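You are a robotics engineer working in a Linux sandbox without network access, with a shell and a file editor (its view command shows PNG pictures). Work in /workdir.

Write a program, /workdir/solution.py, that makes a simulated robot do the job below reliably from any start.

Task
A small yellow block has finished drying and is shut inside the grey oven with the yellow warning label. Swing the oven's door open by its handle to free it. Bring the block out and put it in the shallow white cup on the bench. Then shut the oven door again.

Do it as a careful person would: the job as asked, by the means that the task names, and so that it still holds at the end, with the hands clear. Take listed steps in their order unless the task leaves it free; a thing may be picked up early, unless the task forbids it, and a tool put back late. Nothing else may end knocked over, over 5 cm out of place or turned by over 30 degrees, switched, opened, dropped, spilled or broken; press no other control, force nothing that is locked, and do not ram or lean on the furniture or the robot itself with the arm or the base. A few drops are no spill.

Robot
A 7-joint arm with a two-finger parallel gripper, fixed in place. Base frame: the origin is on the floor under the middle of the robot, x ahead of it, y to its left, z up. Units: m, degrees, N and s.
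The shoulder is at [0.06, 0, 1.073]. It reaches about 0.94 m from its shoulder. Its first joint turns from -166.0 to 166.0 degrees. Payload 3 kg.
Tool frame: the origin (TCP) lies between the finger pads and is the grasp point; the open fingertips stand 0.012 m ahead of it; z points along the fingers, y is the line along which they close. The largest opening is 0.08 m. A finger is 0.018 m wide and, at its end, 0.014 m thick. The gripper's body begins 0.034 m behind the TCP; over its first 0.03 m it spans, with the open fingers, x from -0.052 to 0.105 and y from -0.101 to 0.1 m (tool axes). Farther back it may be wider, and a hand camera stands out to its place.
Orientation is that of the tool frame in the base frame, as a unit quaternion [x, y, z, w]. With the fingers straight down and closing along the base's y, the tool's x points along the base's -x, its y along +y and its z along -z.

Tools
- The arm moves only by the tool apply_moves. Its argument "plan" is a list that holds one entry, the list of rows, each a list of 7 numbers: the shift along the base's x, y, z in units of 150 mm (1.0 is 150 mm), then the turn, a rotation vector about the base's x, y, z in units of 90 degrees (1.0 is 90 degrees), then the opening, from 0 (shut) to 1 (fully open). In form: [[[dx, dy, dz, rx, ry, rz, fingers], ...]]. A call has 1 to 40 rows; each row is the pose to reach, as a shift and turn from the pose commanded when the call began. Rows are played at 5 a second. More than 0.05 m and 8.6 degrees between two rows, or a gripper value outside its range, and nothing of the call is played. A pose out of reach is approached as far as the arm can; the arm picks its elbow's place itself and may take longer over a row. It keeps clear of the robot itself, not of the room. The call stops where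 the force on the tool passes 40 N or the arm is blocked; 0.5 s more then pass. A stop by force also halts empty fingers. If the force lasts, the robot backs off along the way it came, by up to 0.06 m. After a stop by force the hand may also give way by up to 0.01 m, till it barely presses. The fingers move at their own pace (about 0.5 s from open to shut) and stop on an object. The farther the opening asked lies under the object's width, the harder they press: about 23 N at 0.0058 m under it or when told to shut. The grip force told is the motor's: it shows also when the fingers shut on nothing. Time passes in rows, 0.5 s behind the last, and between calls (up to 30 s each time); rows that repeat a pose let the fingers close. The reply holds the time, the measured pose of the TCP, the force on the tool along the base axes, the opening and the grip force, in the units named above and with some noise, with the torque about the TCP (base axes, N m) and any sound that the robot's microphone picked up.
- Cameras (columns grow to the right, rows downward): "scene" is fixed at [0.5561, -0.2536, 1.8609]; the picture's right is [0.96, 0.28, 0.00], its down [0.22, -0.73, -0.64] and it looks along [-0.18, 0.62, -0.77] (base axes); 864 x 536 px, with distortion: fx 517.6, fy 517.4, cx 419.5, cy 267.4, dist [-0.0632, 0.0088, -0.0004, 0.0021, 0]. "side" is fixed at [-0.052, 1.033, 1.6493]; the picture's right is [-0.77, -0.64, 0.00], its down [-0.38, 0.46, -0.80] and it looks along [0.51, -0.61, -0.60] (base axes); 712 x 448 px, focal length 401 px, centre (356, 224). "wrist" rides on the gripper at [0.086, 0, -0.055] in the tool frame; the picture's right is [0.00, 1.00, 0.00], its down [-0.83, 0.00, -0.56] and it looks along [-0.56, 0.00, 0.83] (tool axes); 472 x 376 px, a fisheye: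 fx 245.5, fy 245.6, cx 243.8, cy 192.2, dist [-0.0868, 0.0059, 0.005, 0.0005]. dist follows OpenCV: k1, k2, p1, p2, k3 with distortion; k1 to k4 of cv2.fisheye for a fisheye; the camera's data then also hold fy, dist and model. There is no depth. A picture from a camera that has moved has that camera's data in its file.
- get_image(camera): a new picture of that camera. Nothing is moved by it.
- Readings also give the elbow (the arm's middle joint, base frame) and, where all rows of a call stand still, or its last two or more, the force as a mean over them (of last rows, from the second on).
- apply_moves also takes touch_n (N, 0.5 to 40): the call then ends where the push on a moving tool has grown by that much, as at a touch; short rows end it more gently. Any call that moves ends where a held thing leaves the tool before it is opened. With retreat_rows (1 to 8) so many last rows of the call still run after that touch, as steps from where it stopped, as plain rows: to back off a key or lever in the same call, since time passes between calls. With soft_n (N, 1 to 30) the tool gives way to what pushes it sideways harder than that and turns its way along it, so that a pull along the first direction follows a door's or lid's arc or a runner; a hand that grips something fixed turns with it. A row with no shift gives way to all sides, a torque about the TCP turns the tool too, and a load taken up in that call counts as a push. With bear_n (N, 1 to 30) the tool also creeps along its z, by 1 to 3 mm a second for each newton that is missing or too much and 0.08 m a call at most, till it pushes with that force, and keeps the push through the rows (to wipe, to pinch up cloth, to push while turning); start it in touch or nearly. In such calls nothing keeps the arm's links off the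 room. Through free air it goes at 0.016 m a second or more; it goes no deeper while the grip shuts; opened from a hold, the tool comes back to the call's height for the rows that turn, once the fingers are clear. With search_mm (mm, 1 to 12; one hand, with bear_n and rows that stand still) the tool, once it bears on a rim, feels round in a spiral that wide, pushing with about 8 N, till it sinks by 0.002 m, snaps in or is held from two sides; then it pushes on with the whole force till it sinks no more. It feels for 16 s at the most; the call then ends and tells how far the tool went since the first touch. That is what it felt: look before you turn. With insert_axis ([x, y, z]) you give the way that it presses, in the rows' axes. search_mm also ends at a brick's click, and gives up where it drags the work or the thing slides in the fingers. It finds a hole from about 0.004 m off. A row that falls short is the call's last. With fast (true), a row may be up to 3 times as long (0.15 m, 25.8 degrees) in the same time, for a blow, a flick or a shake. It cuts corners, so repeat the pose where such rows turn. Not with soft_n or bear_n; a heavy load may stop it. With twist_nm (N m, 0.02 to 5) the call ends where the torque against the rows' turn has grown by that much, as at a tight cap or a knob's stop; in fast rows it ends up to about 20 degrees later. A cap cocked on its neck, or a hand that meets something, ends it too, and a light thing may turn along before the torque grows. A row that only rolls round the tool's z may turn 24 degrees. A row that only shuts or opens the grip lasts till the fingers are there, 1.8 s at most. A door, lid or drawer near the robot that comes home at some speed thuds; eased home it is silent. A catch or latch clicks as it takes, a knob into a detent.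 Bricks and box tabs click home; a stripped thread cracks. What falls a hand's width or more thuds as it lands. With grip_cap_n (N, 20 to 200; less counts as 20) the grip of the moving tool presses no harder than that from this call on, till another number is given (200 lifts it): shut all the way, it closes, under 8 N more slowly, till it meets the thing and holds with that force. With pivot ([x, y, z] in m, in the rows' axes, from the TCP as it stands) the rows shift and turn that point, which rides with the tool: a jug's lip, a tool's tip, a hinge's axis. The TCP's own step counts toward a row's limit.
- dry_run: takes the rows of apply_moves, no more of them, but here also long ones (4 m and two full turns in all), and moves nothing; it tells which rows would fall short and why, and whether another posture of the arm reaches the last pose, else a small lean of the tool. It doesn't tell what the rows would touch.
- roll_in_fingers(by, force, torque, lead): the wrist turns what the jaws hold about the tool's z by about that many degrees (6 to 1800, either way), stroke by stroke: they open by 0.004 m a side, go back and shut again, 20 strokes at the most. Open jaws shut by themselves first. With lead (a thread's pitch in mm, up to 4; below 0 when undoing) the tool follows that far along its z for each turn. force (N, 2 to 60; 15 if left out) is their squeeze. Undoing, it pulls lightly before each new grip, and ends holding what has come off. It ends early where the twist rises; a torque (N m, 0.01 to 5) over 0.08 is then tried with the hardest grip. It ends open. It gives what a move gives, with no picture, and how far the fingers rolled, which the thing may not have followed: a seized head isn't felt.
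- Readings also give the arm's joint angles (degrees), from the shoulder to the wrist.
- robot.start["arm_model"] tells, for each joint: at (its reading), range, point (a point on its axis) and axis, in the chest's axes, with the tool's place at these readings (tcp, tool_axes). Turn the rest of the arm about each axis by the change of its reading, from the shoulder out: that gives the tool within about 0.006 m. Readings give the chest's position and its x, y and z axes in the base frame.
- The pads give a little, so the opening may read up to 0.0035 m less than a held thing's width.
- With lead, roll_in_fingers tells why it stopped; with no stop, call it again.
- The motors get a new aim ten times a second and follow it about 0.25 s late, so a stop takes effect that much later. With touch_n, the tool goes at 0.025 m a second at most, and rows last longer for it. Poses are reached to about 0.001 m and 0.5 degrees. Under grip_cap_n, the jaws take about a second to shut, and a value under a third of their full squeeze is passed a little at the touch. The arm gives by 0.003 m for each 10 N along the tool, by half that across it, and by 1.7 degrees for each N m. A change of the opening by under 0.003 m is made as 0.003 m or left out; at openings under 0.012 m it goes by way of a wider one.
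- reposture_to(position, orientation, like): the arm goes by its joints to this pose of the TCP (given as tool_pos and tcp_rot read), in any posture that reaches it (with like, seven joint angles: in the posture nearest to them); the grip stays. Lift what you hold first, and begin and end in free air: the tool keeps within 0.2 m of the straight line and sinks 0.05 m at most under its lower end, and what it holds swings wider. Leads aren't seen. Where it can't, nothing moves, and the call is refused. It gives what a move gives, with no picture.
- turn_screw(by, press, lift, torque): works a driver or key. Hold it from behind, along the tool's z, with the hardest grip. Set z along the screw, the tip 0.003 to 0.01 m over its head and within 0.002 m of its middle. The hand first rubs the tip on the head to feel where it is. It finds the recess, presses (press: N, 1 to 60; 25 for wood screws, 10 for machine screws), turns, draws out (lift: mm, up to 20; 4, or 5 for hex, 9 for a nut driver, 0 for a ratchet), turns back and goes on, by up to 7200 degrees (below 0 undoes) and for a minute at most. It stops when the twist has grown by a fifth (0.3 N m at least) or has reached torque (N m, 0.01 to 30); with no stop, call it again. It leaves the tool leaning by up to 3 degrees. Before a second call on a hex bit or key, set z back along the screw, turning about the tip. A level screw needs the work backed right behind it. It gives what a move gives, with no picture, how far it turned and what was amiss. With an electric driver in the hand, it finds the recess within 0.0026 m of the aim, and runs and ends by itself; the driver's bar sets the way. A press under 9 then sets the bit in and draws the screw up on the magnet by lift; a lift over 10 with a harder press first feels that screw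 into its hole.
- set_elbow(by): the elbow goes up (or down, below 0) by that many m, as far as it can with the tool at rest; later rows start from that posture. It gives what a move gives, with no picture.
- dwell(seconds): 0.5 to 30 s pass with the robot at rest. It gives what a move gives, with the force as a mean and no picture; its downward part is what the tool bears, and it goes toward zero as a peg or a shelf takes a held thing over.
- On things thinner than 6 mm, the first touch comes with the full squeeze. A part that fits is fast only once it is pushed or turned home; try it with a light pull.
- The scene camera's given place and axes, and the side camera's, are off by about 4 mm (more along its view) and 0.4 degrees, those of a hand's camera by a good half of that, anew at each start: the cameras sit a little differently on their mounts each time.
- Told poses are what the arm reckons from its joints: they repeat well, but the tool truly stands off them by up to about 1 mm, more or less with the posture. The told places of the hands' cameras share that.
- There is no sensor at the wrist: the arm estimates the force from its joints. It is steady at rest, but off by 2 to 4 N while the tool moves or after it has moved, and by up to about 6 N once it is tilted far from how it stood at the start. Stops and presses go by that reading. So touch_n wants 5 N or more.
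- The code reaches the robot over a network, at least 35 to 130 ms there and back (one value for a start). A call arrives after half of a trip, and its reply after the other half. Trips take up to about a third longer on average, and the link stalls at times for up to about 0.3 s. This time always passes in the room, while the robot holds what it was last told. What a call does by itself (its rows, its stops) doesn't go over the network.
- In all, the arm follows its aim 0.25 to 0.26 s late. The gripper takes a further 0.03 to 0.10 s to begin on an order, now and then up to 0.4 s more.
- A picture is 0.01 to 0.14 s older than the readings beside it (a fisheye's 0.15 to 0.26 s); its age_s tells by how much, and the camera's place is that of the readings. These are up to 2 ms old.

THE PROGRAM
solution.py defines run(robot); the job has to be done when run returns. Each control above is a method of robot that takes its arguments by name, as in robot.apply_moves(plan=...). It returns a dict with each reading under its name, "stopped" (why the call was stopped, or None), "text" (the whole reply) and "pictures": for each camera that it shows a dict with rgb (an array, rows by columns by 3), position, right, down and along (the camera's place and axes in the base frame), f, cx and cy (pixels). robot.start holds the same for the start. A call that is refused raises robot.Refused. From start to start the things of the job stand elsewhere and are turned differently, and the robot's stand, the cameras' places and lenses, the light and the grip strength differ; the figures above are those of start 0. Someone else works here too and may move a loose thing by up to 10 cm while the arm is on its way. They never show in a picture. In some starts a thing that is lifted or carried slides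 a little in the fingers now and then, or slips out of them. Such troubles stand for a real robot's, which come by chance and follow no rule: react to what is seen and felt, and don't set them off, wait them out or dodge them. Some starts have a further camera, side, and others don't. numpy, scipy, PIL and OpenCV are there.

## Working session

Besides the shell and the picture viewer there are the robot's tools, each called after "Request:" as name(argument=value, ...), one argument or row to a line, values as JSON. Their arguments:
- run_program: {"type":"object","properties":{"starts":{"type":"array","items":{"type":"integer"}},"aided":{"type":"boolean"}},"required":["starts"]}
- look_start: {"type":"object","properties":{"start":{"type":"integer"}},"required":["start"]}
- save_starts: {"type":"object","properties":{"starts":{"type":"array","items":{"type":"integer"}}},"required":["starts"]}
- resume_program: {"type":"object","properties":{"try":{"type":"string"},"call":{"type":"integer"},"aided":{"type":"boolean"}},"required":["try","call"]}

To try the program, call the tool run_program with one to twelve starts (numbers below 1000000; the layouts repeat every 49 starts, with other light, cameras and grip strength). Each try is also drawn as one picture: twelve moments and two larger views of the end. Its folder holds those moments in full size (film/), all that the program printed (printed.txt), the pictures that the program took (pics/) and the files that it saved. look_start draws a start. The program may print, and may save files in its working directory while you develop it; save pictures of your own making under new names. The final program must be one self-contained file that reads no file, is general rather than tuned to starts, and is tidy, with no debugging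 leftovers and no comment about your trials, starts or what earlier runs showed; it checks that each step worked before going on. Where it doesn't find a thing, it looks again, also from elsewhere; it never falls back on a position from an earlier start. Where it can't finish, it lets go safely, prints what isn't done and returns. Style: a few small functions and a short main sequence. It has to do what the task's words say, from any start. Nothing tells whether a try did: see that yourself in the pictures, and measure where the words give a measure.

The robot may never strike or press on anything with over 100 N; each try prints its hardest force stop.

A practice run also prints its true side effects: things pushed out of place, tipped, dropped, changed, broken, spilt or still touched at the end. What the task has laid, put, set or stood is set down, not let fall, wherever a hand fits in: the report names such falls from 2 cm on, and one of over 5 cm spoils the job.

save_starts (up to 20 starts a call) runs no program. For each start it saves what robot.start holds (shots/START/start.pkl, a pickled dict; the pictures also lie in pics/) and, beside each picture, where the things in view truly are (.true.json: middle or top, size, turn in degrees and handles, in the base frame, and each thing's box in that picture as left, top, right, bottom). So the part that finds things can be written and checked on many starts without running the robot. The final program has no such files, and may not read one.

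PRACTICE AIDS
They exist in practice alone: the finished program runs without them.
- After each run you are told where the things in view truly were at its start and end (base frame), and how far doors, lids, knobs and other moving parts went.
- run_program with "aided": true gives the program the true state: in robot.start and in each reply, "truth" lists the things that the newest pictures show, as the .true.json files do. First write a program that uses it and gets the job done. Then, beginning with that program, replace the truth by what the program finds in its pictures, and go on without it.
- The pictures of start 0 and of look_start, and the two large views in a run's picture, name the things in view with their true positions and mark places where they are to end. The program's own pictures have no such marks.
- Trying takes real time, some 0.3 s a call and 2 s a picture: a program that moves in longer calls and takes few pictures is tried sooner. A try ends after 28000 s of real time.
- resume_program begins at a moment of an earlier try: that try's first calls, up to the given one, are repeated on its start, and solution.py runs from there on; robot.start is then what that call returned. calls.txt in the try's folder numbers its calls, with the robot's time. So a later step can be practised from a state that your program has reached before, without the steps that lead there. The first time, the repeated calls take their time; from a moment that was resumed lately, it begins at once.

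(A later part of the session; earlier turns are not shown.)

```bash
cd /workdir; cat src/b_plan.py; cat src/d_arm.py
```

```text
# ---------------------------------------------------------------- planning

CUP_TILT = 18  # a grip with this tilt gets into near and far cups alike
RANDOM = np.random.default_rng(0)
USUAL_POSTURES = np.array([(-60, -60, -70, 50, -150, -10, -190), (60, 50, 70, 150, 150, 130, 100)])

# A task has free numbers within bounds; draw(numbers) gives paths and what is disliked about them.
Task = namedtuple("Task", "name bounds draw")
Plan = namedtuple("Plan", "path joints numbers cost")

# A card is pinched near a corner: so far from its rear and its lower edge, and turned up by skew.
Pinch = namedtuple("Pinch", "depth inset skew")
PINCHES = [Pinch(0.022, 0.022, 4), Pinch(0.013, 0.016, 9), Pinch(0.005, 0.011, 12)]
TURNING_PINCH = Pinch(0.015, 0.015, -56)  # the hand clears the bench before and after a quarter turn
CARD_DROOP = 4  # the card is taken with so much less skew, which the shelf then makes up
SQUARE = 10  # a card that is turned by more than this stands out over an edge with one corner only
OVERHANG_X = BENCH_EDGE_X + 0.024  # the middle of a card that is to be pinched

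# Two level fingertips push a thing from behind; one corner of the shut fingers drags it by its top.
Touch = namedtuple("Touch", "gap tilts cants skews")
PUSH, DRAG = Touch(0.06, (3, 25), (0, 0), (0, 0)), Touch(0.001, (30, 55), (5, 25), (-80, 80))


def evolve(judge, people, spread, rounds, brood=160):
    """Breed rows toward the least cost; judge(rows) gives the rows, put right, and their costs."""
    people, costs = judge(people)
    for share in np.geomspace(0.25, 0.02, rounds):
        best = np.argsort(costs)[:max(4, int(100 * share))]
        parents = people[RANDOM.choice(best, brood)]
        changed = RANDOM.random(parents.shape) < 0.6
        young, young_costs = judge(parents + share * spread * changed * RANDOM.normal(size=parents.shape))
        people, costs = np.r_[people[best], young], np.r_[costs[best], young_costs]
    return people[costs.argmin()], costs.min()


def plan(model, task, joints, rounds=16, tries=3, shunned=()):
    """The best path for a task and the posture to begin it in, or None if there is none."""
    low, high = np.array(task.bounds, float).T

    def judge(rows):
        numbers = np.clip(rows[:, 7:], low, high)
        paths, dislike = task.draw(*numbers.T)
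        starts = model.reach(rows[:, :7], paths[:, 0], 12)
        detour = np.linalg.norm(starts - joints, axis=1) / 400
        leaning_back = (np.minimum(starts[:, 1] + 35, 0) / 30) ** 2
        dislike = dislike + sum(20 * (np.abs(starts - posture).max(1) < 25) for posture in shunned)
        return np.c_[starts, numbers], model.path_cost(starts, paths) + dislike + detour + leaning_back

    for _ in range(tries):
        numbers = RANDOM.uniform(low, high, (1200, len(low)))
        postures = RANDOM.uniform(*USUAL_POSTURES, (len(numbers), 7))
        reach_out = model.to_base(task.draw(*numbers.T)[0][:, 0])[0] - model.shoulder
        postures[:, 0] += np.degrees(np.arctan2(reach_out[:, Y], reach_out[:, X]))
        postures[::4] = joints
        best, cost = evolve(judge, np.c_[postures, numbers], np.r_[[120] * 7, high - low], rounds)
        if cost < FORBIDDEN:
            return Plan(task.draw(*best[7:, None])[0][0], best[:7], best[7:], cost)
    return None


def fall_cost(model, points):
    """A load is kept low and over the bench."""
    x, _, z = points[..., model.balls.radius == 0].mean(3)
    outward = np.maximum(BENCH_EDGE_X + 0.12 - x, 0) / 0.03
    return (outward + 0.5 * outward ** 2 + (z - BENCH_Z) / 0.07).mean(1)


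def plan_transfer(model, start, end, gap):
    """Postures that lead from one posture to another, clear of everything."""
    end_points = model.ball_places(np.array([start, end]), gap)
    end_room = model.clearance(end_points, model.door)

    def judge(rows, count=12):
        rows = np.clip(rows, *np.tile(JOINT_RANGE, 2))
        ends = [np.broadcast_to(q, rows[:, :7].shape) for q in (start, end)]
        track = through([ends[0], rows[:, :7], rows[:, 7:], ends[1]], [count] * 3)
        points = model.ball_places(track, gap)
        room = model.clearance(points, model.door)
        from_ends = np.linalg.norm(points[..., None, :] - end_points[:, None, None], axis=0)
        wanted = np.minimum((end_room - 0.003 + 0.12 * from_ends).min(2), 0.02)
        fault = np.maximum(wanted - room, 0).max((1, 2))
        near = np.exp((0.02 - np.maximum(room, 0).min(2)) / 0.015).mean(1)
        length = np.sqrt(36 * (np.diff(track, axis=1) ** 2).sum((1, 2))) / 200
        tip = points[..., -1]
        stride = np.linalg.norm(np.diff(tip, axis=2), axis=0).max(1)
        cost = 3 * near + length + (stride / 0.06) ** 4 + (fall_cost(model, points) if model.loaded() else 0)
        return rows, cost + (fault > (0.005 if count > 12 else 0)) * FORBIDDEN * (1 + 10 * fault)

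    straight = np.r_[(2 * start + end) / 3, (start + 2 * end) / 3]
    for spread in (25, 45, 70, 25, 45, 70, 90):
        rows = straight + RANDOM.normal(size=(400, 14)) * RANDOM.uniform(0, spread, (400, 1))
        rows[0] = straight
        best, cost = evolve(judge, rows, np.full(14, 3 * spread), 10, brood=100)
        if max(cost, judge(best[None], count=240)[1][0]) < FORBIDDEN:
            return [start, best[:7], best[7:], end]
    raise Trouble("there is no clear way for the arm")


def look_task(model, target, distances, headings, slopes):
    """Aim the wrist camera at a target, from within ranges of distance, heading and downward slope."""
    def draw(flip, distance, heading, slope, pitch, aside):
        sight = turned(turn(Z, heading) @ turn(Y, slope), [1, 0, 0])
        upright = flip > 0
        pose = pose_at(target - distance[:, None] * sight, heading + aside,
                       90 - slope + np.where(upright, pitch, -pitch), 180 * upright, model.door, FULL_OPENING)
        pose = shifted(pose, -turned(tool_axes(pose), CAMERA_PLACE))
        dislike = (2 * (distance - distances[0]) / np.ptp(distances) + (aside / 40) ** 2
                   + ((pitch - CAMERA_PITCH) / 50) ** 2
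                   + sum(((v - np.mean(r)) / np.ptp(r)) ** 2 for v, r in ((heading, headings), (slope, slopes))))
        line = target - np.linspace(0.05, distance, 16).T[..., None] * sight[:, None]
        hidden = np.maximum(0.02 - model.room(np.moveaxis(line, -1, 0), model.door).min(1), 0)
        return pose[:, None], dislike + (hidden > 0) * (FORBIDDEN + 1000 * hidden)
    pitches = (8, 16) if model.loaded() else (8, 40)
    return Task("a place to look from", [(-1, 1), distances, headings, slopes, pitches, (-20, 20)], draw)


def door_task(start, ends):
    """Take the handle with the door at start, swing it to an angle within ends, and back off."""
    def draw(end, height, *attitude):
        share = np.linspace(0, 1, 17)
        blend = np.array([(1 - share) ** 2, 2 * share * (1 - share), share ** 2])
        tilt, askew = np.array(attitude[:3]).T @ blend, np.array(attitude[3:]).T @ blend
        angle = start + (end - start)[:, None] * share
        bar = turned(turn(Z, angle), columns(HANDLE_X, HANDLE_Y, height[:, None]))
        arc = pose_at(bar, angle + askew, tilt, 0, angle, 0.04)
        paths = np.concatenate([backed_off(arc[:, :1], 0.07), backed_off(arc[:, :1], 0.03), arc,
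                                backed_off(arc[:, -1:], 0.03), backed_off(arc[:, -1:], 0.07)], 1)
        twisting = np.ptp(tilt, axis=1) ** 2 + np.ptp(askew, axis=1) ** 2
        return paths, (max(ends) - end) / 25 + twisting / 60 ** 2 + ((askew / 45) ** 2).mean(1)
    return Task("swing the door", [ends, (1.11, 1.178)] + [(15, 80)] * 3 + [(-55, 55)] * 3, draw)


def pick_task(model, block):
    """Come from outside, stand ready, straddle the block, lift it a little and go out again."""
    def draw(side, askew, tilt, roll, rise, swerve, height):
        side = np.round(side)
        yaw = block.yaw + 90 * side + askew
        grip = pose_at(block.middle + columns(0, 0, block.size[Z] / 2 - height), yaw, tilt, 180 * np.round(roll),
                       model.door, np.minimum(block_width(block, yaw) + 0.034, FULL_OPENING))
        outside = shifted(grip, turned(turn(Z, yaw) @ turn(Y, rise), [-0.055, 0, 0]))
        away = shifted(outside, turned(turn(Z, yaw + swerve) @ turn(Y, rise), [-0.055, 0, 0]))
        paths = through([away, outside, grip, shifted(grip, [0, 0, 0.01]), outside, away], [2, 2, 1, 2, 2])
        unfit = (tilt / 40) ** 2 if block.floor == SHELF_Z else ((tilt - CUP_TILT) / 8) ** 2 + 2 * np.round(roll)
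        return paths, (1.5 * (side % 2) + (askew / 10) ** 2 + unfit + (90 - rise) / 90
                       + (swerve / 60) ** 2 + ((height - 0.004) / 0.004) ** 2)
    bounds = [(-2.5, 2.5), (-20, 20), (0, 60), (-0.49, 1.49), (8, 90), (-50, 50), (0.002, 0.012)]
    return Task("take the block", bounds, draw)


def block_width(block, yaw):
    """The block's width between fingers that are turned to about that yaw."""
    return np.where(np.round((yaw - block.yaw) / 90) % 2, block.size[X], block.size[Y])


def put_task(model, held, places, floor):
    """Lower the held block to a floor, or as near to it as can be, within ranges of x and y."""
    def draw(x, y, yaw, lean, short):
        pose = pose_at(np.zeros(3), yaw, held.grip[TILT] + lean, held.grip[ROLL], model.door, held.grip[GAP])
        points = held.corners @ tool_axes(pose).swapaxes(1, 2)
        spot = columns(x, y, floor + 0.002 + short)
        pose = shifted(pose, spot - np.c_[points.mean(1)[:, :2], points[..., Z].min(1)])
        dislike = (lean / 8) ** 2 + short / 0.004
        if floor == BENCH_Z:
            dislike = dislike + (np.maximum(0.12 - model.spare_bench(spot), 0) / 0.04) ** 2 + ((x + 0.1) / 0.05) ** 2
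        return through([shifted(pose, [0, 0, 0.08]), pose], [4]), dislike
    return Task("set the block down", [*places, (-180, 180), (-15, 25), (0, 0.025)], draw)


def fingertip(pose):
    """From the TCP to the lowest point of the fingertips; of a level edge, to its middle."""
    axes = tool_axes(pose)
    sides = np.sign(np.round(-axes[..., Z, :2], 9))
    return turned(axes, columns(0.009 * sides[..., X], (pose[..., GAP] / 2 + 0.014) * sides[..., Y], 0.012))


def held_card(pinch, ahead, up):
    """A point of the pinched card in the tool's frame."""
    return turned(turn(Y, pinch.skew), columns(up - pinch.inset, 0, ahead - pinch.depth))


def card_outline(pinch):
    """Points round the pinched card, without its lowest 5 mm, which are meant to touch."""
    return [held_card(pinch, ahead, max(up, 0.005))
            for ahead, up in itertools.product(np.linspace(0, CARD_SIDE, 5), repeat=2)
            if {ahead, up} & {0, CARD_SIDE}]


def stroke_task(model, block, tip, tilts, gaps, droop):
    """Bring a tip over the block, lower it onto the block and draw it toward the oven's mouth.

    A tip that may droop first dips, so that the shelf sets it right, and passes high over the block.
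    """
    way = np.array([0.065, np.clip(block.middle[Y], 0.17, 0.25), block.middle[Z]]) - block.middle
    way[X] = min(way[X], 0)
    dip = block.size[Z] + 0.007 if droop else 0

    def draw(yaw, tilt, roll, gap, along, across, share, early, lift):
        roll = 180 + roll + np.copysign(5, roll)  # a corner takes the block along; a level edge slips
        pose = pose_at(np.zeros(3), yaw, tilt, roll, model.door, gap)
        pitched = pose_at(np.zeros(3), yaw, tilt + np.degrees(lift / 0.17), roll, model.door, gap)
        offset = turned(turn(Z, block.yaw), columns(along, across, 0) * block.size + [0, 0, block.size[Z] / 2])
        press = shifted(pose, block.middle + offset - tip(pose))
        high = shifted(pitched, block.middle + offset - tip(pitched) + columns(0, 0, 0.006 + lift))
        end = shifted(press, share[:, None] * way)
        over_press, over_end = shifted(press, [0, 0, 0.006]), shifted(end, [0, 0, 0.006])
        outside = shifted(over_end, columns(-0.03 - over_end[:, X] - tip(pose)[:, X], 0, dip / 3))
        before = np.minimum(early / max(np.linalg.norm(way), 0.06), 1)[:, None] * way
        corners = [outside, over_end, shifted(over_press, before), shifted(over_press, before - [0, 0, dip]),
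                   shifted(high, before), high, over_press, press, end]
        dislike = (3 * (1 - share) + (np.minimum(offset[:, X] - 0.003, 0) / 0.009) ** 2
                   + (along / 0.35) ** 2 + (across / 0.3) ** 2 + 5 * early + ((droop - lift) / 0.01) ** 2)
        return through(corners, [3, 3, 1, 2, 3, 1, 1, 5]), dislike
    bounds = [(-45, 45), tilts, (-25, 25), gaps, (-0.38, 0.38), (-0.3, 0.3), (0.3, 1), (0.06, 0.2), (0, droop)]
    return Task("draw the block forward", bounds, draw)


def rake_task(model, block, pinch):
    """A stroke with the far, lower corner of a card."""
    def tip(pose):
        return turned(tool_axes(pose), held_card(pinch, CARD_SIDE, 0))
    return stroke_task(model, block, tip, (55, 86 - pinch.skew), (CARD_THICKNESS,) * 2, 0.02)


def slide_task(model, touch, top, start, end):
    """Feel for a top, then trail the fingertips from one spot to another at about that height."""
    heading = np.degrees(np.arctan2(start[Y] - end[Y], start[X] - end[X]))
    spots = np.array([top, top, top, start, start, end, end]) + columns(0, 0, [0.07, 0.004, 0.01, 0.01, 0, 0, 0.07])

    def draw(tilt, cant, skew, flip):
        pose = pose_at(np.zeros(3), heading + skew, tilt, cant + 180 * np.round(flip), model.door, touch.gap)
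        paths = np.stack([shifted(pose, spot - fingertip(pose)) for spot in spots], 1)
        return paths, (tilt / 30) ** 2 + (skew / 45) ** 2
    return Task("slide a thing along the bench", [touch.tilts, touch.cants, touch.skews, (-0.49, 1.49)], draw)


def pinch_task(model, card, pinch, sides):
    """Pinch a card by a corner that stands out over the edge, with the hand level, and lift it over the bench."""
    def draw(side):
        side = np.where(side > 0, 1, -1)
        yaw = card[2] - side * (pinch.skew + 90 * (side * card[2] > SQUARE))
        pose = pose_at(np.zeros(3), yaw, 90, 90 * side, model.door, 0.03)
        middle = np.r_[card[:2], BENCH_Z + CARD_THICKNESS / 2]
        pose = shifted(pose, middle - turned(tool_axes(pose), held_card(pinch, CARD_SIDE / 2, CARD_SIDE / 2)))
        corners = [backed_off(pose, 0.06), pose, shifted(pose, [0, 0, 0.12]), shifted(pose, [0.1, 0, 0.13])]
        return through(corners, [2, 2, 1]), 0.0 * side
    return Task("take the card", [sides], draw)


# ---------------------------------------------------------------- moving

class Arm:
    """The robot, driven by poses in the oven's frame."""

    def __init__(self, robot):
        self.robot = robot
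        self.model = Model(np.add(robot.start["chest position"], SHOULDER))
        self.cameras = list(robot.start["pictures"])
        self.tint = 1.0
        self.gap, self.held = FULL_OPENING, None
        self.give = 0.0  # how much farther from the hinge the handle was last felt than it was seen
        self.card_home = self.cup_home = None  # where they belong, once they may have been moved
        self.note(robot.start)

    def note(self, reply):
        self.joints = np.array(reply["joint angles"], float)
        self.width, self.stopped = reply["gripper_width"], reply.get("stopped")
        self.force = reply["ft_force"] @ turn(Z, self.model.oven[2])
        self.aim = np.array(reply["tool_pos"]), Rotation.from_quat(reply["tcp_rot"])
        self.place = self.model.from_base(self.aim[0])

    def play(self, aims, bearing=False, **options):
        """Play one row for each aim. A hand that bears on something stands off its aim a little."""
        place, axes = self.aim
        rows = [[*(p - place) / 0.15, *(a * axes.inv()).as_rotvec(degrees=True) / 90,
                 self.gap / FULL_OPENING] for p, a in aims]
        self.note(self.robot.apply_moves(plan=[np.array(rows).tolist()], **options))
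        if bearing and not self.stopped:
            self.aim = aims[-1]

    def steer(self, places, all_axes, stride, **options):
        """Go through places and axes of the base frame in straight legs; tell whether it ended there."""
        aims = [self.aim]
        for place, axes in zip(places, all_axes):
            last_place, last_axes = aims[-1]
            swing = (Rotation.from_matrix(axes) * last_axes.inv()).as_rotvec()
            count = int(max(np.linalg.norm(place - last_place) / stride, np.linalg.norm(swing) / 0.1)) + 1
            aims += [(last_place + share * (place - last_place), Rotation.from_rotvec(share * swing) * last_axes)
                     for share in np.arange(1, count + 1) / count]
        for first in range(1, len(aims), 40):
            self.play(aims[first:first + 40], **options)
            if self.stopped:
                return False
        return True

    def go(self, path, stride=0.02, **options):
        if not self.steer(*self.model.to_base(np.atleast_2d(path)), stride, **options):
            raise Trouble(f"the arm was stopped on its way: {self.stopped}")

    def nudge(self, shift, stride=0.01, **options):
        place, axes = self.aim
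        return self.steer([place + turn(Z, self.model.oven[2]) @ shift], [axes.as_matrix()], stride, **options)

    def feel(self, shift, force=6):
        """Move gently by a shift till something is touched; tell whether it was."""
        return not self.nudge(shift, 0.002, touch_n=force)

    def back_off(self, distance):
        self.nudge(-distance * self.aim[1].as_matrix()[:, Z] @ turn(Z, self.model.oven[2]))

    def set_gap(self, gap, **options):
        self.gap = gap
        self.play([self.aim] * 3, **options)

    def hold(self, held):
        self.held, self.model.block, self.model.balls = held, None, cover(held.corners)

    def loaded(self):
        return self.held is not None and self.width > 0.015

    def release(self, gap):
        if gap != self.gap:
            self.set_gap(gap)
        self.held, self.model.balls = None, cover()

    def step_to(self, posture):
        """Go to a posture close by: by the joints or, if that is refused, in a straight line."""
        places, axes = self.model.frames(posture)
        place, axes = placed(places[TOOL], self.model.oven), turn(Z, self.model.oven[2]) @ axes[TOOL]
        try:
            self.note(self.robot.reposture_to(position=place.tolist(), like=posture.tolist(),
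                                              orientation=Rotation.from_matrix(axes).as_quat().tolist()))
        except self.robot.Refused:
            self.steer([place], [axes], 0.025)
        if self.stopped:
            raise Trouble(f"the arm was stopped on its way: {self.stopped}")

    def transfer(self, joints):
        """Go to a posture through free air, in short steps; plan anew if the elbow strays."""
        for leeway in (15, 15, 20, np.inf):
            corners = plan_transfer(self.model, self.joints, joints, max(self.gap, self.width))
            steps = [int(np.abs(b - a).max() / 35) + 1 for a, b in zip(corners, corners[1:])]
            for posture in through(corners, steps)[1:-1]:
                self.step_to(posture)
                if np.abs(self.joints - posture).max() > leeway:
                    break
            else:
                break
        self.step_to(joints)

    def begin(self, task, best=None):
        """Bring the arm to the beginning of a task's path, and return that path."""
        missed = []
        for _ in range(3):
            best = best or plan(self.model, task, self.joints, shunned=missed)
            if best is None:
                raise Trouble(f"there is no clear way to {task.name}")
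            if self.gap > 0 and best.path[0, GAP] != self.gap:
                self.set_gap(best.path[0, GAP])
            self.transfer(best.joints)
            if self.model.can_follow(self.joints, best.path):
                return best.path
            missed.append(best.joints)
            best = None
        raise Trouble(f"the arm does not take a posture to {task.name}")

    def view(self, camera="wrist"):
        picture = self.robot.get_image(camera=camera)["pictures"][camera]
        return View(picture, self.model.oven, self.tint if camera == "wrist" else 1.0)

    def look(self, target, distances, headings, slopes):
        """A view of a target from the wrist, if there is a place to take it from."""
        task = look_task(self.model, np.asarray(target), distances, headings, slopes)
        best = plan(self.model, task, self.joints, rounds=10, tries=2)
        if best:
            self.begin(task, best)
        return self.view()
```

```bash
cd /workdir; cat src/c_see.py; cd dev; cat sm.sh tr.sh calls.py c65.py spy2.py
```

```text
# ---------------------------------------------------------------- seeing

LABEL_COLOUR, CARD_COLOUR = (34, 65, 0.52), (20, 42, 0.44)  # least and most hue, least saturation
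BLOCK_COLOUR, PURE_BLOCK_COLOUR = (28, 60, 0.50), (33, 60, 0.65)  # the second leaves cardboard out
BENCH_COLOUR = np.array([1.11, 1.0, 0.82])
COMPASS = turn(Z, np.arange(0, 360, 15))[:, :2, X].T
SIGNS = np.array(list(itertools.product((-1, 1), repeat=3)))
LABEL = LABEL_MIDDLE + SIGNS[:4] * LABEL_HALF
CARD = SIGNS[::2] * [CARD_SIDE / 2, CARD_SIDE / 2, 0] + [0, 0, BENCH_Z + CARD_THICKNESS]


def unit(vectors):
    return vectors / np.linalg.norm(vectors, axis=-1, keepdims=True)


def placed(points, frame):
    """Points of a frame, given by its x, y and yaw, in the frame in which that one stands."""
    return points @ turn(Z, frame[2]).T + np.r_[frame[:2], 0]


class View:
    """A picture, with its camera's place and axes reckoned in the given frame."""

    def __init__(self, picture, frame, tint=1.0):
        heading = turn(Z, frame[2])
        self.rgb = np.asarray(picture["rgb"], np.float32) * np.float32(tint)
        self.eye = (picture["position"] - np.r_[frame[:2], 0]) @ heading
        self.axes = np.array([picture["right"], picture["down"], picture["along"]]) @ heading
        self.focal = np.array([picture["f"], picture.get("fy", picture["f"])])
        self.centre = np.array([picture["cx"], picture["cy"]])
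        self.fisheye = picture.get("model") == "fisheye"
        self.lens = np.array(picture.get("dist", np.zeros(5)), float)

    def bent(self, flat):
        """What the lens makes of the points of a pinhole picture."""
        k, (x, y) = self.lens, np.moveaxis(flat, -1, 0)
        square = x * x + y * y + 1e-12
        if self.fisheye:
            angle = np.arctan(np.sqrt(square))
            return flat * (angle * np.polyval([*k[::-1], 1], angle ** 2) / np.sqrt(square))[..., None]
        return (flat * np.polyval([k[4], k[1], k[0], 1], square)[..., None] + columns(
            2 * k[2] * x * y + k[3] * (square + 2 * x * x), k[2] * (square + 2 * y * y) + 2 * k[3] * x * y))

    def sample(self, image, points):
        """The image's values at a grid of points, and zero where they are out of sight."""
        local = (points - self.eye) @ self.axes.T
        pixels = self.bent(local[..., :2] / np.maximum(local[..., 2:], 1e-6)) * self.focal + self.centre
        pixels[unit(local)[..., 2] < 0.5] = -9
        return cv2.remap(image, pixels.astype(np.float32), None, cv2.INTER_LINEAR)

    def rays(self, pixels):
        bent = (pixels - self.centre) / self.focal
        flat = bent
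        for _ in range(40):
            flat = flat + bent - self.bent(flat)
        return unit(np.c_[flat, np.ones(len(flat))] @ self.axes)

    def patches(self, colour):
        """The patches of a colour."""
        fine = cv2.resize(cv2.GaussianBlur(self.rgb, (0, 0), 0.7), None, fx=3, fy=3)
        hue, saturation, value = cv2.split(cv2.cvtColor(fine, cv2.COLOR_RGB2HSV))
        mask = (hue > colour[0]) & (hue < colour[1]) & (saturation > colour[2]) & (value > 8)
        mask = cv2.morphologyEx(mask.astype(np.uint8), cv2.MORPH_OPEN, np.ones((5, 5)))
        outlines = cv2.findContours(mask, cv2.RETR_EXTERNAL, cv2.CHAIN_APPROX_NONE)[0]
        return [Patch(self, self.rays((outline[::2, 0] - 1) / 3)) for outline in outlines
                if cv2.contourArea(outline) > 400]


class Patch:
    """A patch of colour, known by the rays to its outline."""

    def __init__(self, view, rays):
        self.view, self.rays, self.sight = view, rays, unit(rays.mean(0))
        self.across = np.linalg.svd(self.sight[None])[2][1:]
        self.outline = self.flat(rays)
        self.extent = (self.outline @ COMPASS).max(0)
        self.radius = self.extent.max()
        self.tolerance = 0.7 + 0.04 * self.radius  # in pixels

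    def flat(self, offsets):
        """Pixels in a picture that is taken straight toward the patch."""
        return self.view.focal[0] * offsets @ self.across.T / np.maximum(offsets @ self.sight, 1e-3)[:, None]

    def place(self, height):
        """Where the patch lies, if it lies at that height."""
        return self.view.eye + self.sight * max((height - self.view.eye[Z]) / self.sight[Z], 0)

    def overhang(self, corners):
        """By how many pixels a body with these corners stands out over the patch on each side."""
        return (self.flat(corners - self.view.eye) @ COMPASS).max(0) - self.extent

    def misfit(self, corners):
        """By how many pixels each point of the outline lies outside a body with these corners."""
        seen = self.flat(corners - self.view.eye)
        hull = seen[cv2.convexHull(seen.astype(np.float32), returnPoints=False)[:, 0]]
        outward = unit(np.roll(hull, -1, 0) - hull) @ [[0, -1], [1, 0]]
        return (self.outline @ outward.T - (hull * outward).sum(1)).max(1)


def fit(patches, corners, frame):
    """The x, y and yaw near frame at which a body best fills the patches, and the misfit left."""
    def misfits(numbers):
        body, halo = placed(corners, numbers), numbers[3]
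        return np.concatenate([np.r_[patch.misfit(body) - halo, patch.overhang(body) + halo] for patch in patches]
                              + [[halo - 1] * 4])
    found = least_squares(misfits, [*frame, 1], x_scale=[0.001, 0.001, 1, 1], loss="soft_l1", f_scale=0.5, max_nfev=25)
    return found.x[:3], np.abs(found.fun).mean() / np.mean([patch.tolerance for patch in patches])


def match(patch, corners, yaws):
    """Fit a body to a patch, beginning with the best of these yaws. A good misfit is below 1."""
    middle = corners.mean(0)
    frames = [np.r_[(patch.place(middle[Z]) - turn(Z, yaw) @ middle)[:2], yaw] for yaw in yaws]
    errors = [np.abs(patch.overhang(placed(corners, frame))).mean() for frame in frames]
    if min(errors) > 5 * patch.tolerance:
        return frames[0], np.inf
    return fit([patch], corners, frames[np.argmin(errors)])


def block_at(place, yaw, size, floor):
    return Block(np.r_[place[:2], floor + size[Z] / 2], yaw, np.array(size), floor)


def block_corners(size, floor):
    """The corners of the block, with its rounded edges taken as bevels."""
    halves = np.array(size) / 2 - BLOCK_BEVEL * (1 - np.eye(3))
    return (SIGNS[:, None] * halves).reshape(-1, 3) + [0, 0, floor + size[Z] / 2]


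def bench_tint(view, spot):
    """The gains that would give the bench near a spot its own colour in this picture."""
    strip = columns(*np.meshgrid(np.linspace(-0.25, -0.05, 20), spot[Y] + np.linspace(-0.2, 0.2, 40)), BENCH_Z)
    colours = view.sample(view.rgb, strip).reshape(-1, 3)
    colours = colours[colours[:, 1] > 30]
    return BENCH_COLOUR / np.median(colours / colours[:, 1:2], axis=0) if len(colours) > 50 else 1.0


def spot_oven(views):
    """The oven's frame, from a yellow label that has the red display and switch below it."""
    around = columns(0, *np.mgrid[-0.02:0.021:0.005, -0.02:0.021:0.005]).reshape(-1, 3)
    found = []
    for view in views:
        redness = (view.rgb[..., 0] - view.rgb[..., 1:].max(2)) / (view.rgb[..., 0] + 10)
        for patch in view.patches(LABEL_COLOUR):
            x, y, _ = patch.place(LABEL_MIDDLE[Z])
            if 0.3 < np.hypot(x, y) < 1.4:
                frame, misfit = match(patch, LABEL, np.degrees(np.arctan2(y, x)) + np.arange(-60, 61, 10))
                red = view.sample(redness, placed(RED_PARTS[:, None] + around, frame)).max(1)
                if misfit < 0.6 and red.min() > 0.5:
                    found.append((misfit - red.min(), frame))
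    return min(found, key=lambda find: find[0])[1] if found else None


def spot_door(view):
    """The door's angle and the patch of its label, or None."""
    angles = np.arange(-6, 115, 0.2)
    found = []
    for patch in view.patches(LABEL_COLOUR):
        errors = [np.abs(patch.overhang(placed(LABEL, [0, 0, angle]))).mean() for angle in angles]
        if min(errors) < 0.5 * patch.radius and patch.radius > 20:
            found.append((min(errors), angles[np.argmin(errors)], patch))
    return min(found, key=lambda find: find[0])[1:] if found else None


def roundness(view, grid, pitch):
    """For each point of a level grid, how well the picture's edges round it follow the cup's rim."""
    shade = view.sample(np.log(view.rgb.mean(2) + 10), grid)
    seen = cv2.erode((shade > 3).astype(np.uint8), np.ones((5, 5)))
    shade = cv2.GaussianBlur(shade, (0, 0), 0.002 / pitch)
    slope = (cv2.Sobel(shade, -1, 1, 0) + 1j * cv2.Sobel(shade, -1, 0, 1)) * seen / (8 * pitch)
    edges = slope ** 2 / (np.abs(slope) ** 2 + 15 ** 2)
    span = pitch * np.arange(-int(0.056 / pitch), int(0.056 / pitch) + 1)
    offset = span + 1j * span[:, None]
    band = np.exp(-((np.abs(offset) - CUP_RADIUS) / 0.002) ** 2)
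    ring = band / band.sum() * np.exp(2j * np.angle(offset))
    return sum(cv2.filter2D(part(edges).astype(np.float32), -1, part(ring), borderType=cv2.BORDER_CONSTANT)
               for part in (np.real, np.imag))


def spot_cup(view, middle, reach):
    """The middle of the cup's rim, if it is seen on the bench within reach of a place."""
    pitch, least = (0.001, 0.46) if reach < 0.2 else (0.002, 0.58)
    span = np.arange(-reach - 0.06, reach + 0.06, pitch)
    grid = columns(*np.meshgrid(middle[X] + span[np.abs(span) < 0.4], middle[Y] + span), CUP_RIM_Z)
    score = roundness(view, grid, pitch) * (bench_room(grid) > 0.025)
    return grid.reshape(-1, 3)[score.argmax()] if score.max() > least else None


def yellow_in_cup(view, cup):
    """The area of bright yellow that is seen inside the cup."""
    x, y = np.mgrid[-0.05:0.05:0.001, -0.05:0.05:0.001]
    colours = view.sample(view.rgb, cup + columns(x, y, -0.015))
    hue, saturation, value = cv2.split(cv2.cvtColor(colours, cv2.COLOR_RGB2HSV))
    yellow = (hue > BLOCK_COLOUR[0]) & (hue < BLOCK_COLOUR[1]) & (saturation > BLOCK_COLOUR[2])
    return 1e-6 * np.sum(yellow & (value > 0.3 * value.max()) & (np.hypot(x, y) < CUP_RADIUS - 0.007))


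def floor_under(patch, cup):
    """The height of the shelf or the bench, if a patch lies on one of them."""
    x, y, _ = patch.place(SHELF_Z + 0.0125)
    if 0.01 < x < 0.42 and 0.02 < y < 0.41 and patch.view.eye[X] < x:
        return SHELF_Z
    place = patch.place(BENCH_Z + 0.0125)
    return BENCH_Z if bench_room(place) > -0.01 and CUP_RADIUS < np.hypot(*(place - cup)[:2]) < 1 else None


def block_fits(patches, cup, near, reach):
    """The blocks within reach of a place that would fill the patches, each with its doubt."""
    for patch in patches:
        floor = floor_under(patch, cup)
        for rank, size in enumerate(BLOCK_SIZES if floor else []):
            frame, misfit = match(patch, block_corners(size, floor), range(0, 180, 10))
            away = np.hypot(*(frame[:2] - near[:2]))
            if away < reach and misfit < (2.5 if floor == SHELF_Z else 1):  # the oven's shade frays the outline
                yield (misfit + 0.2) * (1.6 if rank else 1) + 3 * away, block_at(frame, frame[2], size, floor)


def spot_block(view, cup, near, reach):
    """The block, in the cup or else on the shelf or the bench within reach of a place, or None."""
    if 0.0007 < yellow_in_cup(view, cup) < 0.003:
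        return block_at(cup, 0.0, BLOCK_SIZES[0], CUP_FLOOR_Z)
    found = (list(block_fits(view.patches(BLOCK_COLOUR), cup, near, reach))
             or list(block_fits(view.patches(PURE_BLOCK_COLOUR), cup, near, reach)))
    return min(found, key=lambda find: find[0])[1] if found else None


def shows_block(view, block):
    """Whether a view shows the block within a centimetre of where it is thought to lie."""
    corners = placed(block_corners(block.size, block.floor), [*block.middle[:2], block.yaw])
    centimetre = 0.01 * view.focal[0] / np.linalg.norm(block.middle - view.eye)
    return any(np.abs(patch.overhang(corners)).max() < centimetre
               for colour in (BLOCK_COLOUR, PURE_BLOCK_COLOUR) for patch in view.patches(colour))


def ink(view, frame):
    """How dark the strokes are on that strip of a card which bears the print."""
    strip = columns(*np.mgrid[-0.012:0.018:0.0015, 0.012:0.05:0.0015], BENCH_Z + CARD_THICKNESS)
    shade = view.sample(view.rgb[..., 0], placed(strip, frame)) + 1
    return np.mean(1 - shade / cv2.morphologyEx(shade, cv2.MORPH_CLOSE, np.ones((7, 7))))


def spot_card(view, near, reach):
    """The borrowed cardboard sample, if it is seen within reach of a place."""
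    for patch in view.patches(CARD_COLOUR):
        (x, y, yaw), misfit = match(patch, CARD, range(-45, 45, 10))
        on_bench = bench_room(np.array([x, y])) > 0 and y > NEXT_CARD[Y] + 0.1
        if misfit < 1 and on_bench and np.hypot(x - near[X], y - near[Y]) < reach:
            yaw = (yaw + 45) % 90 - 45
            inks = [ink(view, [x, y, yaw + 90 * quarters]) for quarters in range(4)]
            return Card(x, y, yaw, np.argmax(inks) if max(inks) > 0.07 else None)
    return None


#!/bin/bash
for d in /workdir/runs/$1_*; do echo "== $(basename $d): $(grep -c ' stroke ' $d/trace.txt) strokes, $(grep -c ' rake ' $d/trace.txt) rakes, $(grep -c ' take_block ' $d/trace.txt) takes, $(grep -c REFUSED $d/trace.txt) refused, Fmax $(grep -o 'Fmax [0-9]*' $d/trace.txt | cut -d' ' -f2 | sort -n | tail -1), $(tail -1 $d/trace.txt), door $(grep spot_door $d/trace.txt | tail -1 | sed 's/np.float64//g; s/array//g' | cut -d' ' -f3-14 | cut -c1-50)"; cut -c1-170 $d/printed.txt | grep -v "^The block lies in the cup"; done
#!/bin/bash
# compact trace of a run
grep -v "a place to look from', (" /workdir/runs/$1/trace.txt | sed 's/np.float64//g; s/array//g; s/the force on the tool changed.*lies on the r[a-z]*//; s/, (\[0.05 , 0.035, 0.025\])//; s/; the commanded pose is now the measured one//' | cut -c1-${2:-150}
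import sys,pickle,numpy as np
np.set_printoptions(precision=4,suppress=True,linewidth=200)
L=pickle.load(open(f'/workdir/runs/{sys.argv[1]}/log.pkl','rb'))
for i in range(int(sys.argv[2]),min(len(L),int(sys.argv[3])+1)):
    n,k,o,_=L[i]
    if n=='get_image': print(i,n);continue
    if 'refused' in o: print(i,'REFUSED',np.round(k.get('like',0)));continue
    x=''
    if n=='reposture_to': x='like %s got %s'%(np.round(k['like']).astype(int),np.round(o['joint angles']).astype(int))
    if n=='apply_moves': r=np.array(k['plan'][0]);x='rows %d last %s g%.2f t%s q %s'%(len(r),(r[-1,:3]*150).round(1),r[-1,6],k.get('touch_n'),np.round(o['joint angles']).astype(int))
    print(i,n[:5],np.array(o['tool_pos']),o['ft_force'],o['gripper_width'],x,(o.get('stopped') or '')[:30])
from lib import *
from PIL import Image,ImageDraw
def sheet(items,cols=4):
    ims=[]
    for run,i in items:
        ov,V=runviews(run);im=Image.open(V[i][0]).convert('RGB');ImageDraw.Draw(im).text((5,5),f'{run} {i}',fill='white');ims.append(im)
    W,H=ims[0].size;o=Image.new('RGB',(W*min(cols,len(ims)),H*((len(ims)-1)//cols+1)))
    for k,im in enumerate(ims):o.paste(im,(k%cols*W,k//cols*H))
    o.save('t.png')
if __name__=='__main__':
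    sheet([(sys.argv[1],int(i)) for i in sys.argv[2:]])

# ---- practice only
import pickle, time, traceback, sys
np.set_printoptions(precision=3, suppress=True, linewidth=200)
_T = open('trace.txt', 'w')
def trace(*a): print(*a, file=_T, flush=True)
class Spy:
    def __init__(s, r):
        s.r = r; s.start = r.start; s.Refused = r.Refused; s.log = []; s.keep('start', {}, r.start); s.fmax = 0
    def keep(s, name, k, o):
        o = dict(o)
        if o.get('pictures'): o['pictures'] = {c: {a: b for a, b in p.items() if a != 'rgb'} for c, p in o['pictures'].items()}
        s.log.append((name, k, o, time.process_time()))
    def __getattr__(s, name):
        def f(**k):
            try: o = getattr(s.r, name)(**k)
            except s.Refused as e:
                trace('  REFUSED', len(s.log), name, str(e)[:200]); s.log.append((name, k, {'refused': str(e)}, time.process_time())); raise
            s.keep(name, k, o)
            if 'ft_force' in o: s.fmax = max(s.fmax, np.linalg.norm(o['ft_force']))
            if o.get('stopped'): trace('  STOP', len(s.log) - 1, name, k.get('touch_n'), o['stopped'][:110], o['ft_force'], o['gripper_width'])
            return o
        return f
def _wrap(name, show):
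    g = globals(); f = g[name]
    def w(*a, **k):
        t = time.process_time()
        try: r = f(*a, **k)
        except Trouble as e: trace(len(SPY.log) - 1, name, 'TROUBLE', e); raise
        trace(len(SPY.log) - 1, name, show(r, a), '%.1fs' % (time.process_time() - t)); return r
    g[name] = w
def _f(a):
    f = SPY.fmax; SPY.fmax = 0; return 'Fmax %.0f' % f
_wrap('plan', lambda r, a: (a[1].name, r and (round(r.cost, 1), r.numbers.round(3).tolist(), r.joints.round().astype(int).tolist())))
_wrap('spot_block', lambda r, a: r and (r.middle, round(r.yaw), r.size))
_wrap('spot_cup', lambda r, a: r)
_wrap('spot_card', lambda r, a: r)
_wrap('spot_door', lambda r, a: r and (round(r[0], 1), fit([r[1]], LABEL, [0, 0, r[0]]), 'believed %.1f' % ARM.model.door))
_wrap('find_oven', lambda r, a: a[0].model.oven)
for _n in ('pull_handle', 'stroke', 'take_block', 'put_block', 'slide', 'rake', 'relay_card', 'return_cup'): _wrap(_n, lambda r, a: (_f(a), a[0].width))
_run, _Arm = run, Arm
class Arm(_Arm):
    def __init__(s, r):
        global ARM
        ARM = s; super().__init__(r)
def run(robot):
    global SPY
    SPY = Spy(robot)
    try: globals().get('experiment', _run)(SPY)
    finally:
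        pickle.dump(SPY.log, open('log.pkl', 'wb')); trace('cpu %.0f' % time.process_time(), 'calls', len(SPY.log))
```

```bash
cd /workdir/dev; ./tr.sh 069_start1089 170 | sed -n '1,200p' | awk '$1>=150 || /STOP/' | head -80; cat ../runs/069_start1089/printed.txt
```

```text
  STOP 81 apply_moves 5 stopped in row 5:  [-1.0, 0.4, 1.2] 0.0596
  STOP 94 apply_moves 5 stopped in row 5:  [-0.5, 1.0, 1.0] 0.06
  STOP 129 apply_moves 5 stopped in row 5:  [-1.2, 2.2, 2.2] 0.06
156 stroke ('Fmax 10', 0.0036) 2.6s
  STOP 163 apply_moves 6 stopped in row 8:  [-33.7, 11.8, 16.1] 0.0036
166 rake ('Fmax 39', 0.0304) 60.9s
171 spot_block (([0.07 , 0.256, 1.032]), 92) 0.1s
171 plan ('take the block', ((4.0), [-0.588, 0.287, 43.948, -0.409, 42.37, -0.556, 0.004], [28, 33, -13, 82, -12, 24, 26])) 1.2s
182 take_block ('Fmax 8', 0.0492) 1.9s
182 plan ('set the block down', ((2.2), [-0.101, 0.1, -20.145, -7.864, 0.001], [40, 36, -34, 113, -11, 6, 47])) 0.7s
  STOP 185 reposture_to None the held thing left the tool [-2.0, 1.3, 0.9] 0.0
185 put_block TROUBLE the arm was stopped on its way: the held thing left the tool
190 spot_cup [-0.121  0.43   0.845] 0.0s
190 spot_block (([-0.146,  0.248,  0.812]), 11) 0.1s
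190 plan ('take the block', ((0.3), [-0.448, -0.104, 17.618, 0.227, 90.0, 0.239, 0.003], [24, 28, -4, 106, -2, 28, 11])) 1.4s
200 take_block ('Fmax 3', 0.0344) 1.8s
200 plan ('set the block down', ((2.9), [-0.121, 0.43, 24.878, -5.107, 0.006], [32, 50, 0, 68, -2, 49, 8])) 0.8s
  STOP 203 reposture_to None the held thing left the tool [-2.5, 3.2, 0.7] 0.0
203 put_block TROUBLE the arm was stopped on its way: the held thing left the tool
208 spot_cup [-0.12   0.434  0.845] 0.0s
208 spot_block (([-0.111,  0.368,  0.812]), 13) 0.1s
208 plan ('take the block', ((2.0), [0.079, -0.985, 14.607, -0.446, 90.0, -0.008, 0.002], [32, 43, -5, 80, -1, 44, 17])) 1.3s
218 take_block ('Fmax 5', 0.0392) 1.6s
218 plan ('set the block down', ((3.2), [-0.12, 0.434, 17.862, -4.595, 0.007], [33, 53, -2, 63, -1, 55, 15])) 0.7s
222 spot_cup None 0.0s
226 spot_cup None 0.1s
230 spot_cup None 0.1s
237 spot_cup None 0.1s
241 spot_cup None 0.1s
  STOP 246 reposture_to None the force on the tool passed its limit at 40 N (the readings are from after the stop); the commanded pose is n [-0.3, 0.5, -0.1] 0.0432
246 put_block TROUBLE the arm was stopped on its way: the force on the tool passed its limit at 40 N (the readings are from after the stop)
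246 plan ('set the block down', ((3.3), [-0.12, 0.434, 80.257, -4.788, 0.007], [32, 56, -2, 56, 10, 62, -54])) 0.8s
250 spot_cup None 0.1s
254 spot_cup None 0.1s
259 spot_cup None 0.1s
264 spot_cup None 0.1s
268 spot_cup None 0.1s
274 spot_cup None 0.1s
274 put_block TROUBLE the cup is nowhere to be seen
274 plan ('set the block down', ((3.3), [-0.12, 0.434, 69.839, -4.69, 0.007], [34, 55, -6, 59, 13, 59, -45])) 0.7s
279 spot_cup None 0.0s
283 spot_cup None 0.1s
288 spot_cup None 0.1s
292 spot_cup None 0.1s
296 spot_cup None 0.1s
302 spot_cup None 0.1s
302 put_block TROUBLE the cup is nowhere to be seen
302 plan ('set the block down', ((3.3), [-0.12, 0.434, 70.001, -4.703, 0.007], [35, 55, -7, 59, 14, 60, -45])) 0.6s
306 spot_cup None 0.0s
311 spot_cup None 0.1s
315 spot_cup None 0.1s
320 spot_cup None 0.1s
324 spot_cup None 0.1s
331 spot_cup None 0.1s
331 put_block TROUBLE the cup is nowhere to be seen
331 plan ('set the block down', ((3.3), [-0.12, 0.434, 70.992, -4.744, 0.007], [35, 55, -7, 58, 14, 60, -46])) 0.6s
335 spot_cup None 0.0s
339 spot_cup None 0.1s
344 spot_cup None 0.1s
348 spot_cup None 0.1s
352 spot_cup None 0.1s
357 spot_cup None 0.1s
357 put_block TROUBLE the cup is nowhere to be seen
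357 plan ('set the block down', ((3.3), [-0.12, 0.434, 70.181, -4.763, 0.007], [35, 55, -7, 59, 13, 60, -45])) 0.7s
362 spot_cup None 0.0s
367 spot_cup None 0.1s
373 spot_cup None 0.1s
377 spot_cup None 0.1s
381 spot_cup None 0.1s
387 spot_cup None 0.1s
387 put_block TROUBLE the cup is nowhere to be seen
387 plan ('set the block down', ((3.3), [-0.12, 0.434, 70.129, -4.713, 0.007], [35, 55, -8, 59, 15, 60, -45])) 0.7s
391 spot_cup None 0.0s
396 spot_cup None 0.1s
400 spot_cup None 0.1s
404 spot_cup None 0.1s
408 spot_cup None 0.1s
415 spot_cup None 0.1s
415 put_block TROUBLE the cup is nowhere to be seen
415 plan ('set the block down', ((3.3), [-0.12, 0.434, 70.79, -4.681, 0.007], [35, 55, -8, 58, 15, 60, -46])) 0.7s
Trouble with the block: the arm was stopped on its way: the held thing left the tool; the commanded pose is now the measured one
The block has slipped from the fingers.
Trouble with the block: the arm was stopped on its way: the held thing left the tool; the commanded pose is now the measured one
The block has slipped from the fingers.
Trouble with the block: the arm was stopped on its way: the force on the tool passed its limit at 40 N (the readings are from after the stop); the commanded pose is now the measured one
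Trouble with the block: the cup is nowhere to be seen
Trouble with the block: the cup is nowhere to be seen
Trouble with the block: the cup is nowhere to be seen
Trouble with the block: the cup is nowhere to be seen
Trouble with the block: the cup is nowhere to be seen
Trouble with the block: the cup is nowhere to be seen
Trouble with the block: the cup is nowhere to be seen
Trouble with the block: the cup is nowhere to be seen
Trouble with the block: the cup is nowhere to be seen
The block is still in the fingers: the cup is nowhere to be seen
Not done: put the block into the cup, shut the door (the block has not been seen in the cup).
Trouble with the cardboard sample: there is no clear way to slide a thing along the bench
Trouble with the cardboard sample: there is no clear way to slide a thing along the bench
Trouble with the cardboard sample: there is no clear way to slide a thing along the bench
Trouble with the cardboard sample: there is no clear way to slide a thing along the bench
Trouble with the cardboard sample: there is no clear way to slide a thing along the bench
Trouble with the cardboard sample: there is no clear way to slide a thing along the bench
Trouble with the cardboard sample: there is no clear way to slide a thing along the bench
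Trouble with the cardboard sample: there is no clear way to slide a thing along the bench
Trouble with the cardboard sample: there is no clear way to slide a thing along the bench
Trouble with the cardboard sample: there is no clear way to slide a thing along the bench
Trouble with the cardboard sample: there is no clear way to slide a thing along the bench
Trouble with the cardboard sample: there is no clear way to slide a thing along the bench
The block is still in the fingers: the cup is nowhere to be seen
Not done: put the cardboard sample back (it does not lie as it did).
```

```bash
cd /workdir/dev; ./tr.sh 069_start1030 170 | awk '$1>=395 || (/STOP/ && $2>=395)' | head -90; cat ../runs/069_start1030/printed.txt
```

```text
  STOP 82 apply_moves 5 stopped in row 5:  [-1.0, 1.3, -0.3] 0.0598
  STOP 95 apply_moves 5 stopped in row 5:  [-0.9, 0.7, 1.1] 0.0598
  STOP 130 apply_moves 5 stopped in row 5:  [-0.2, 1.3, 1.2] 0.0601
  STOP 154 apply_moves 15 stopped in row 7:  [-4.2, 1.1, 0.2] 0.0036
  STOP 164 apply_moves 6 stopped in row 7:  [1.2, 1.2, -0.4] 0.0036
  STOP 188 apply_moves 5 stopped in row 5:  [0.3, -0.7, 0.3] 0.0595
  STOP 201 apply_moves 5 stopped in row 5:  [0.4, -1.3, 1.6] 0.0595
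  STOP 233 apply_moves 6 stopped in row 3:  [0.0, 0.7, -0.2] 0.0036
  STOP 274 apply_moves None stopped in row 6: the held thing left the tool [1.0, 0.1, 0.9] 0.0
  STOP 289 apply_moves None stopped in row 6: the held thing left the tool [-0.7, 0.6, 1.1] 0.0
  STOP 304 apply_moves None stopped in row 6: the held thing left the tool [-0.5, -0.1, -0.5] 0.0
  STOP 351 apply_moves 8 stopped in row 8:  [-0.8, 1.7, 2.0] 0.012
  STOP 368 apply_moves 5 stopped in row 4:  [-1.4, -0.2, 1.5] 0.0598
  STOP 381 apply_moves 5 stopped in row 5:  [0.1, -0.2, 1.5] 0.0598
  STOP 403 reposture_to None the held thing left the tool [1.9, 4.2, 2.9] 0.0
405 relay_card TROUBLE the arm was stopped on its way: the held thing left the tool
410 spot_card None 0.0s
414 spot_card None 0.0s
418 spot_card Card(x=(-0.15241446812005624), y=(-0.10247738455847347), yaw=(-37.56656433486937), quarters=None) 0.0s
422 spot_card Card(x=(-0.15351729671377223), y=(-0.10088006461625533), yaw=(-37.89993573606641), quarters=None) 0.0s
422 plan ('slide a thing along the bench', ((2.7), [25.0, 0.0, 0.0, 0.988], [-70, 50, 58, 111, -70, 29, -152])) 1.0s
  STOP 428 apply_moves 5 stopped in row 5:  [0.9, 0.0, 1.5] 0.0598
430 slide ('Fmax 5', 0.0598) 1.5s
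435 spot_card Card(x=(-0.17562562822649874), y=(-0.10435569227816284), yaw=(-37.49319383610403), quarters=None) 0.1s
435 plan ('slide a thing along the bench', ((1.8), [15.719, 0.0, 0.0, 0.778], [-51, 39, 44, 104, -53, 55, -69])) 1.2s
  STOP 441 apply_moves 5 stopped in row 5:  [0.6, -0.2, 0.7] 0.0598
444 slide ('Fmax 2', 0.0598) 1.8s
449 spot_card Card(x=(-0.17736787407118026), y=(0.07191636331990425), yaw=(-40.20184163718607), quarters=None) 0.1s
449 plan ('slide a thing along the bench', ((1.2), [12.015, 0.0, 0.0, 0.844], [-40, 39, 49, 106, -50, 58, -56])) 1.2s
  STOP 455 apply_moves 5 stopped in row 5:  [0.2, 1.2, -0.1] 0.0598
457 slide ('Fmax 2', 0.0598) 1.7s
462 spot_card Card(x=(-0.179587545020331), y=(0.19978061897702434), yaw=(-40.98971101268437), quarters=None) 0.0s
462 plan ('slide a thing along the bench', ((3.2), [25.0, 0.0, 0.0, -0.49], [-17, 28, 26, 119, -57, 17, 57])) 1.0s
  STOP 471 apply_moves 5 stopped in row 5:  [0.4, 0.8, 2.0] 0.0598
473 slide ('Fmax 2', 0.0598) 1.4s
478 spot_card Card(x=(-0.2508859100551484), y=(0.195676758015361), yaw=(-41.02593767772825), quarters=None) 0.0s
478 plan ('take the card', ((1.1), [-1.0], [53, 37, -11, 152, -130, 90, 100])) 0.8s
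478 plan ('take the card', ((1.0), [1.0], [-81, 65, 53, 137, 74, 43, -85])) 0.8s
478 plan ('take the card', ((1.1), [-1.0], [53, 37, -11, 152, -130, 90, 100])) 0.8s
500 relay_card ('Fmax 4', 0.0299) 24.8s
506 spot_card None 0.0s
510 spot_card None 0.1s
514 spot_card None 0.0s
518 spot_card None 0.0s
522 spot_card None 0.1s
526 spot_card None 0.1s
530 spot_card None 0.0s
534 spot_card None 0.0s
538 spot_card None 0.0s
542 spot_card None 0.0s
546 spot_card None 0.1s
550 spot_card None 0.1s
554 spot_card None 0.0s
558 spot_card None 0.0s
562 spot_card None 0.1s
566 spot_card None 0.0s
570 spot_card None 0.0s
575 spot_card None 0.1s
579 spot_card None 0.0s
583 spot_card None 0.0s
587 spot_card None 0.0s
591 spot_card None 0.0s
595 spot_card None 0.1s
599 spot_card None 0.0s
603 spot_card None 0.0s
607 spot_card None 0.0s
611 spot_card None 0.0s
615 spot_card None 0.0s
619 spot_card None 0.1s
623 spot_card None 0.0s
627 spot_card None 0.0s
631 spot_card None 0.0s
635 spot_card None 0.0s
639 spot_card None 0.0s
643 spot_card None 0.0s
647 spot_card None 0.0s
651 spot_card None 0.0s
655 spot_card None 0.0s
659 spot_card None 0.0s
663 spot_card None 0.0s
667 spot_card None 0.0s
672 spot_card None 0.1s
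676 spot_card None 0.0s
680 spot_card None 0.0s
684 spot_card None 0.0s
688 spot_card None 0.0s
692 spot_card None 0.1s
697 spot_card None 0.0s
701 spot_card None 0.0s
705 spot_card None 0.0s
Trouble with the block: the arm was stopped on its way: stopped in row 7: the force on the tool changed by as much as was asked; the commanded pose now lies on the row's line, as far along as the tool got
Trouble with the block: the arm was stopped on its way: stopped in row 6: the held thing left the tool; the commanded pose is now the measured one
The block has slipped from the fingers.
Trouble with the block: the arm was stopped on its way: stopped in row 6: the held thing left the tool; the commanded pose is now the measured one
The block has slipped from the fingers.
Trouble with the block: the arm was stopped on its way: stopped in row 6: the held thing left the tool; the commanded pose is now the measured one
The block has slipped from the fingers.
The block lies in the cup and the oven is shut.
Trouble with the cardboard sample: the arm was stopped on its way: the held thing left the tool; the commanded pose is now the measured one
Trouble with the cardboard sample: the cardboard sample is nowhere to be seen
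Trouble with the cardboard sample: the cardboard sample is nowhere to be seen
Trouble with the cardboard sample: the cardboard sample is nowhere to be seen
Trouble with the cardboard sample: the cardboard sample is nowhere to be seen
Trouble with the cardboard sample: the cardboard sample is nowhere to be seen
Trouble with the cardboard sample: the cardboard sample is nowhere to be seen
Trouble with the cardboard sample: the cardboard sample is nowhere to be seen
Trouble with the cardboard sample: the cardboard sample is nowhere to be seen
Trouble with the cardboard sample: the cardboard sample is nowhere to be seen
Trouble with the cardboard sample: the cardboard sample is nowhere to be seen
Not done: put the cardboard sample back (it does not lie as it did).
```

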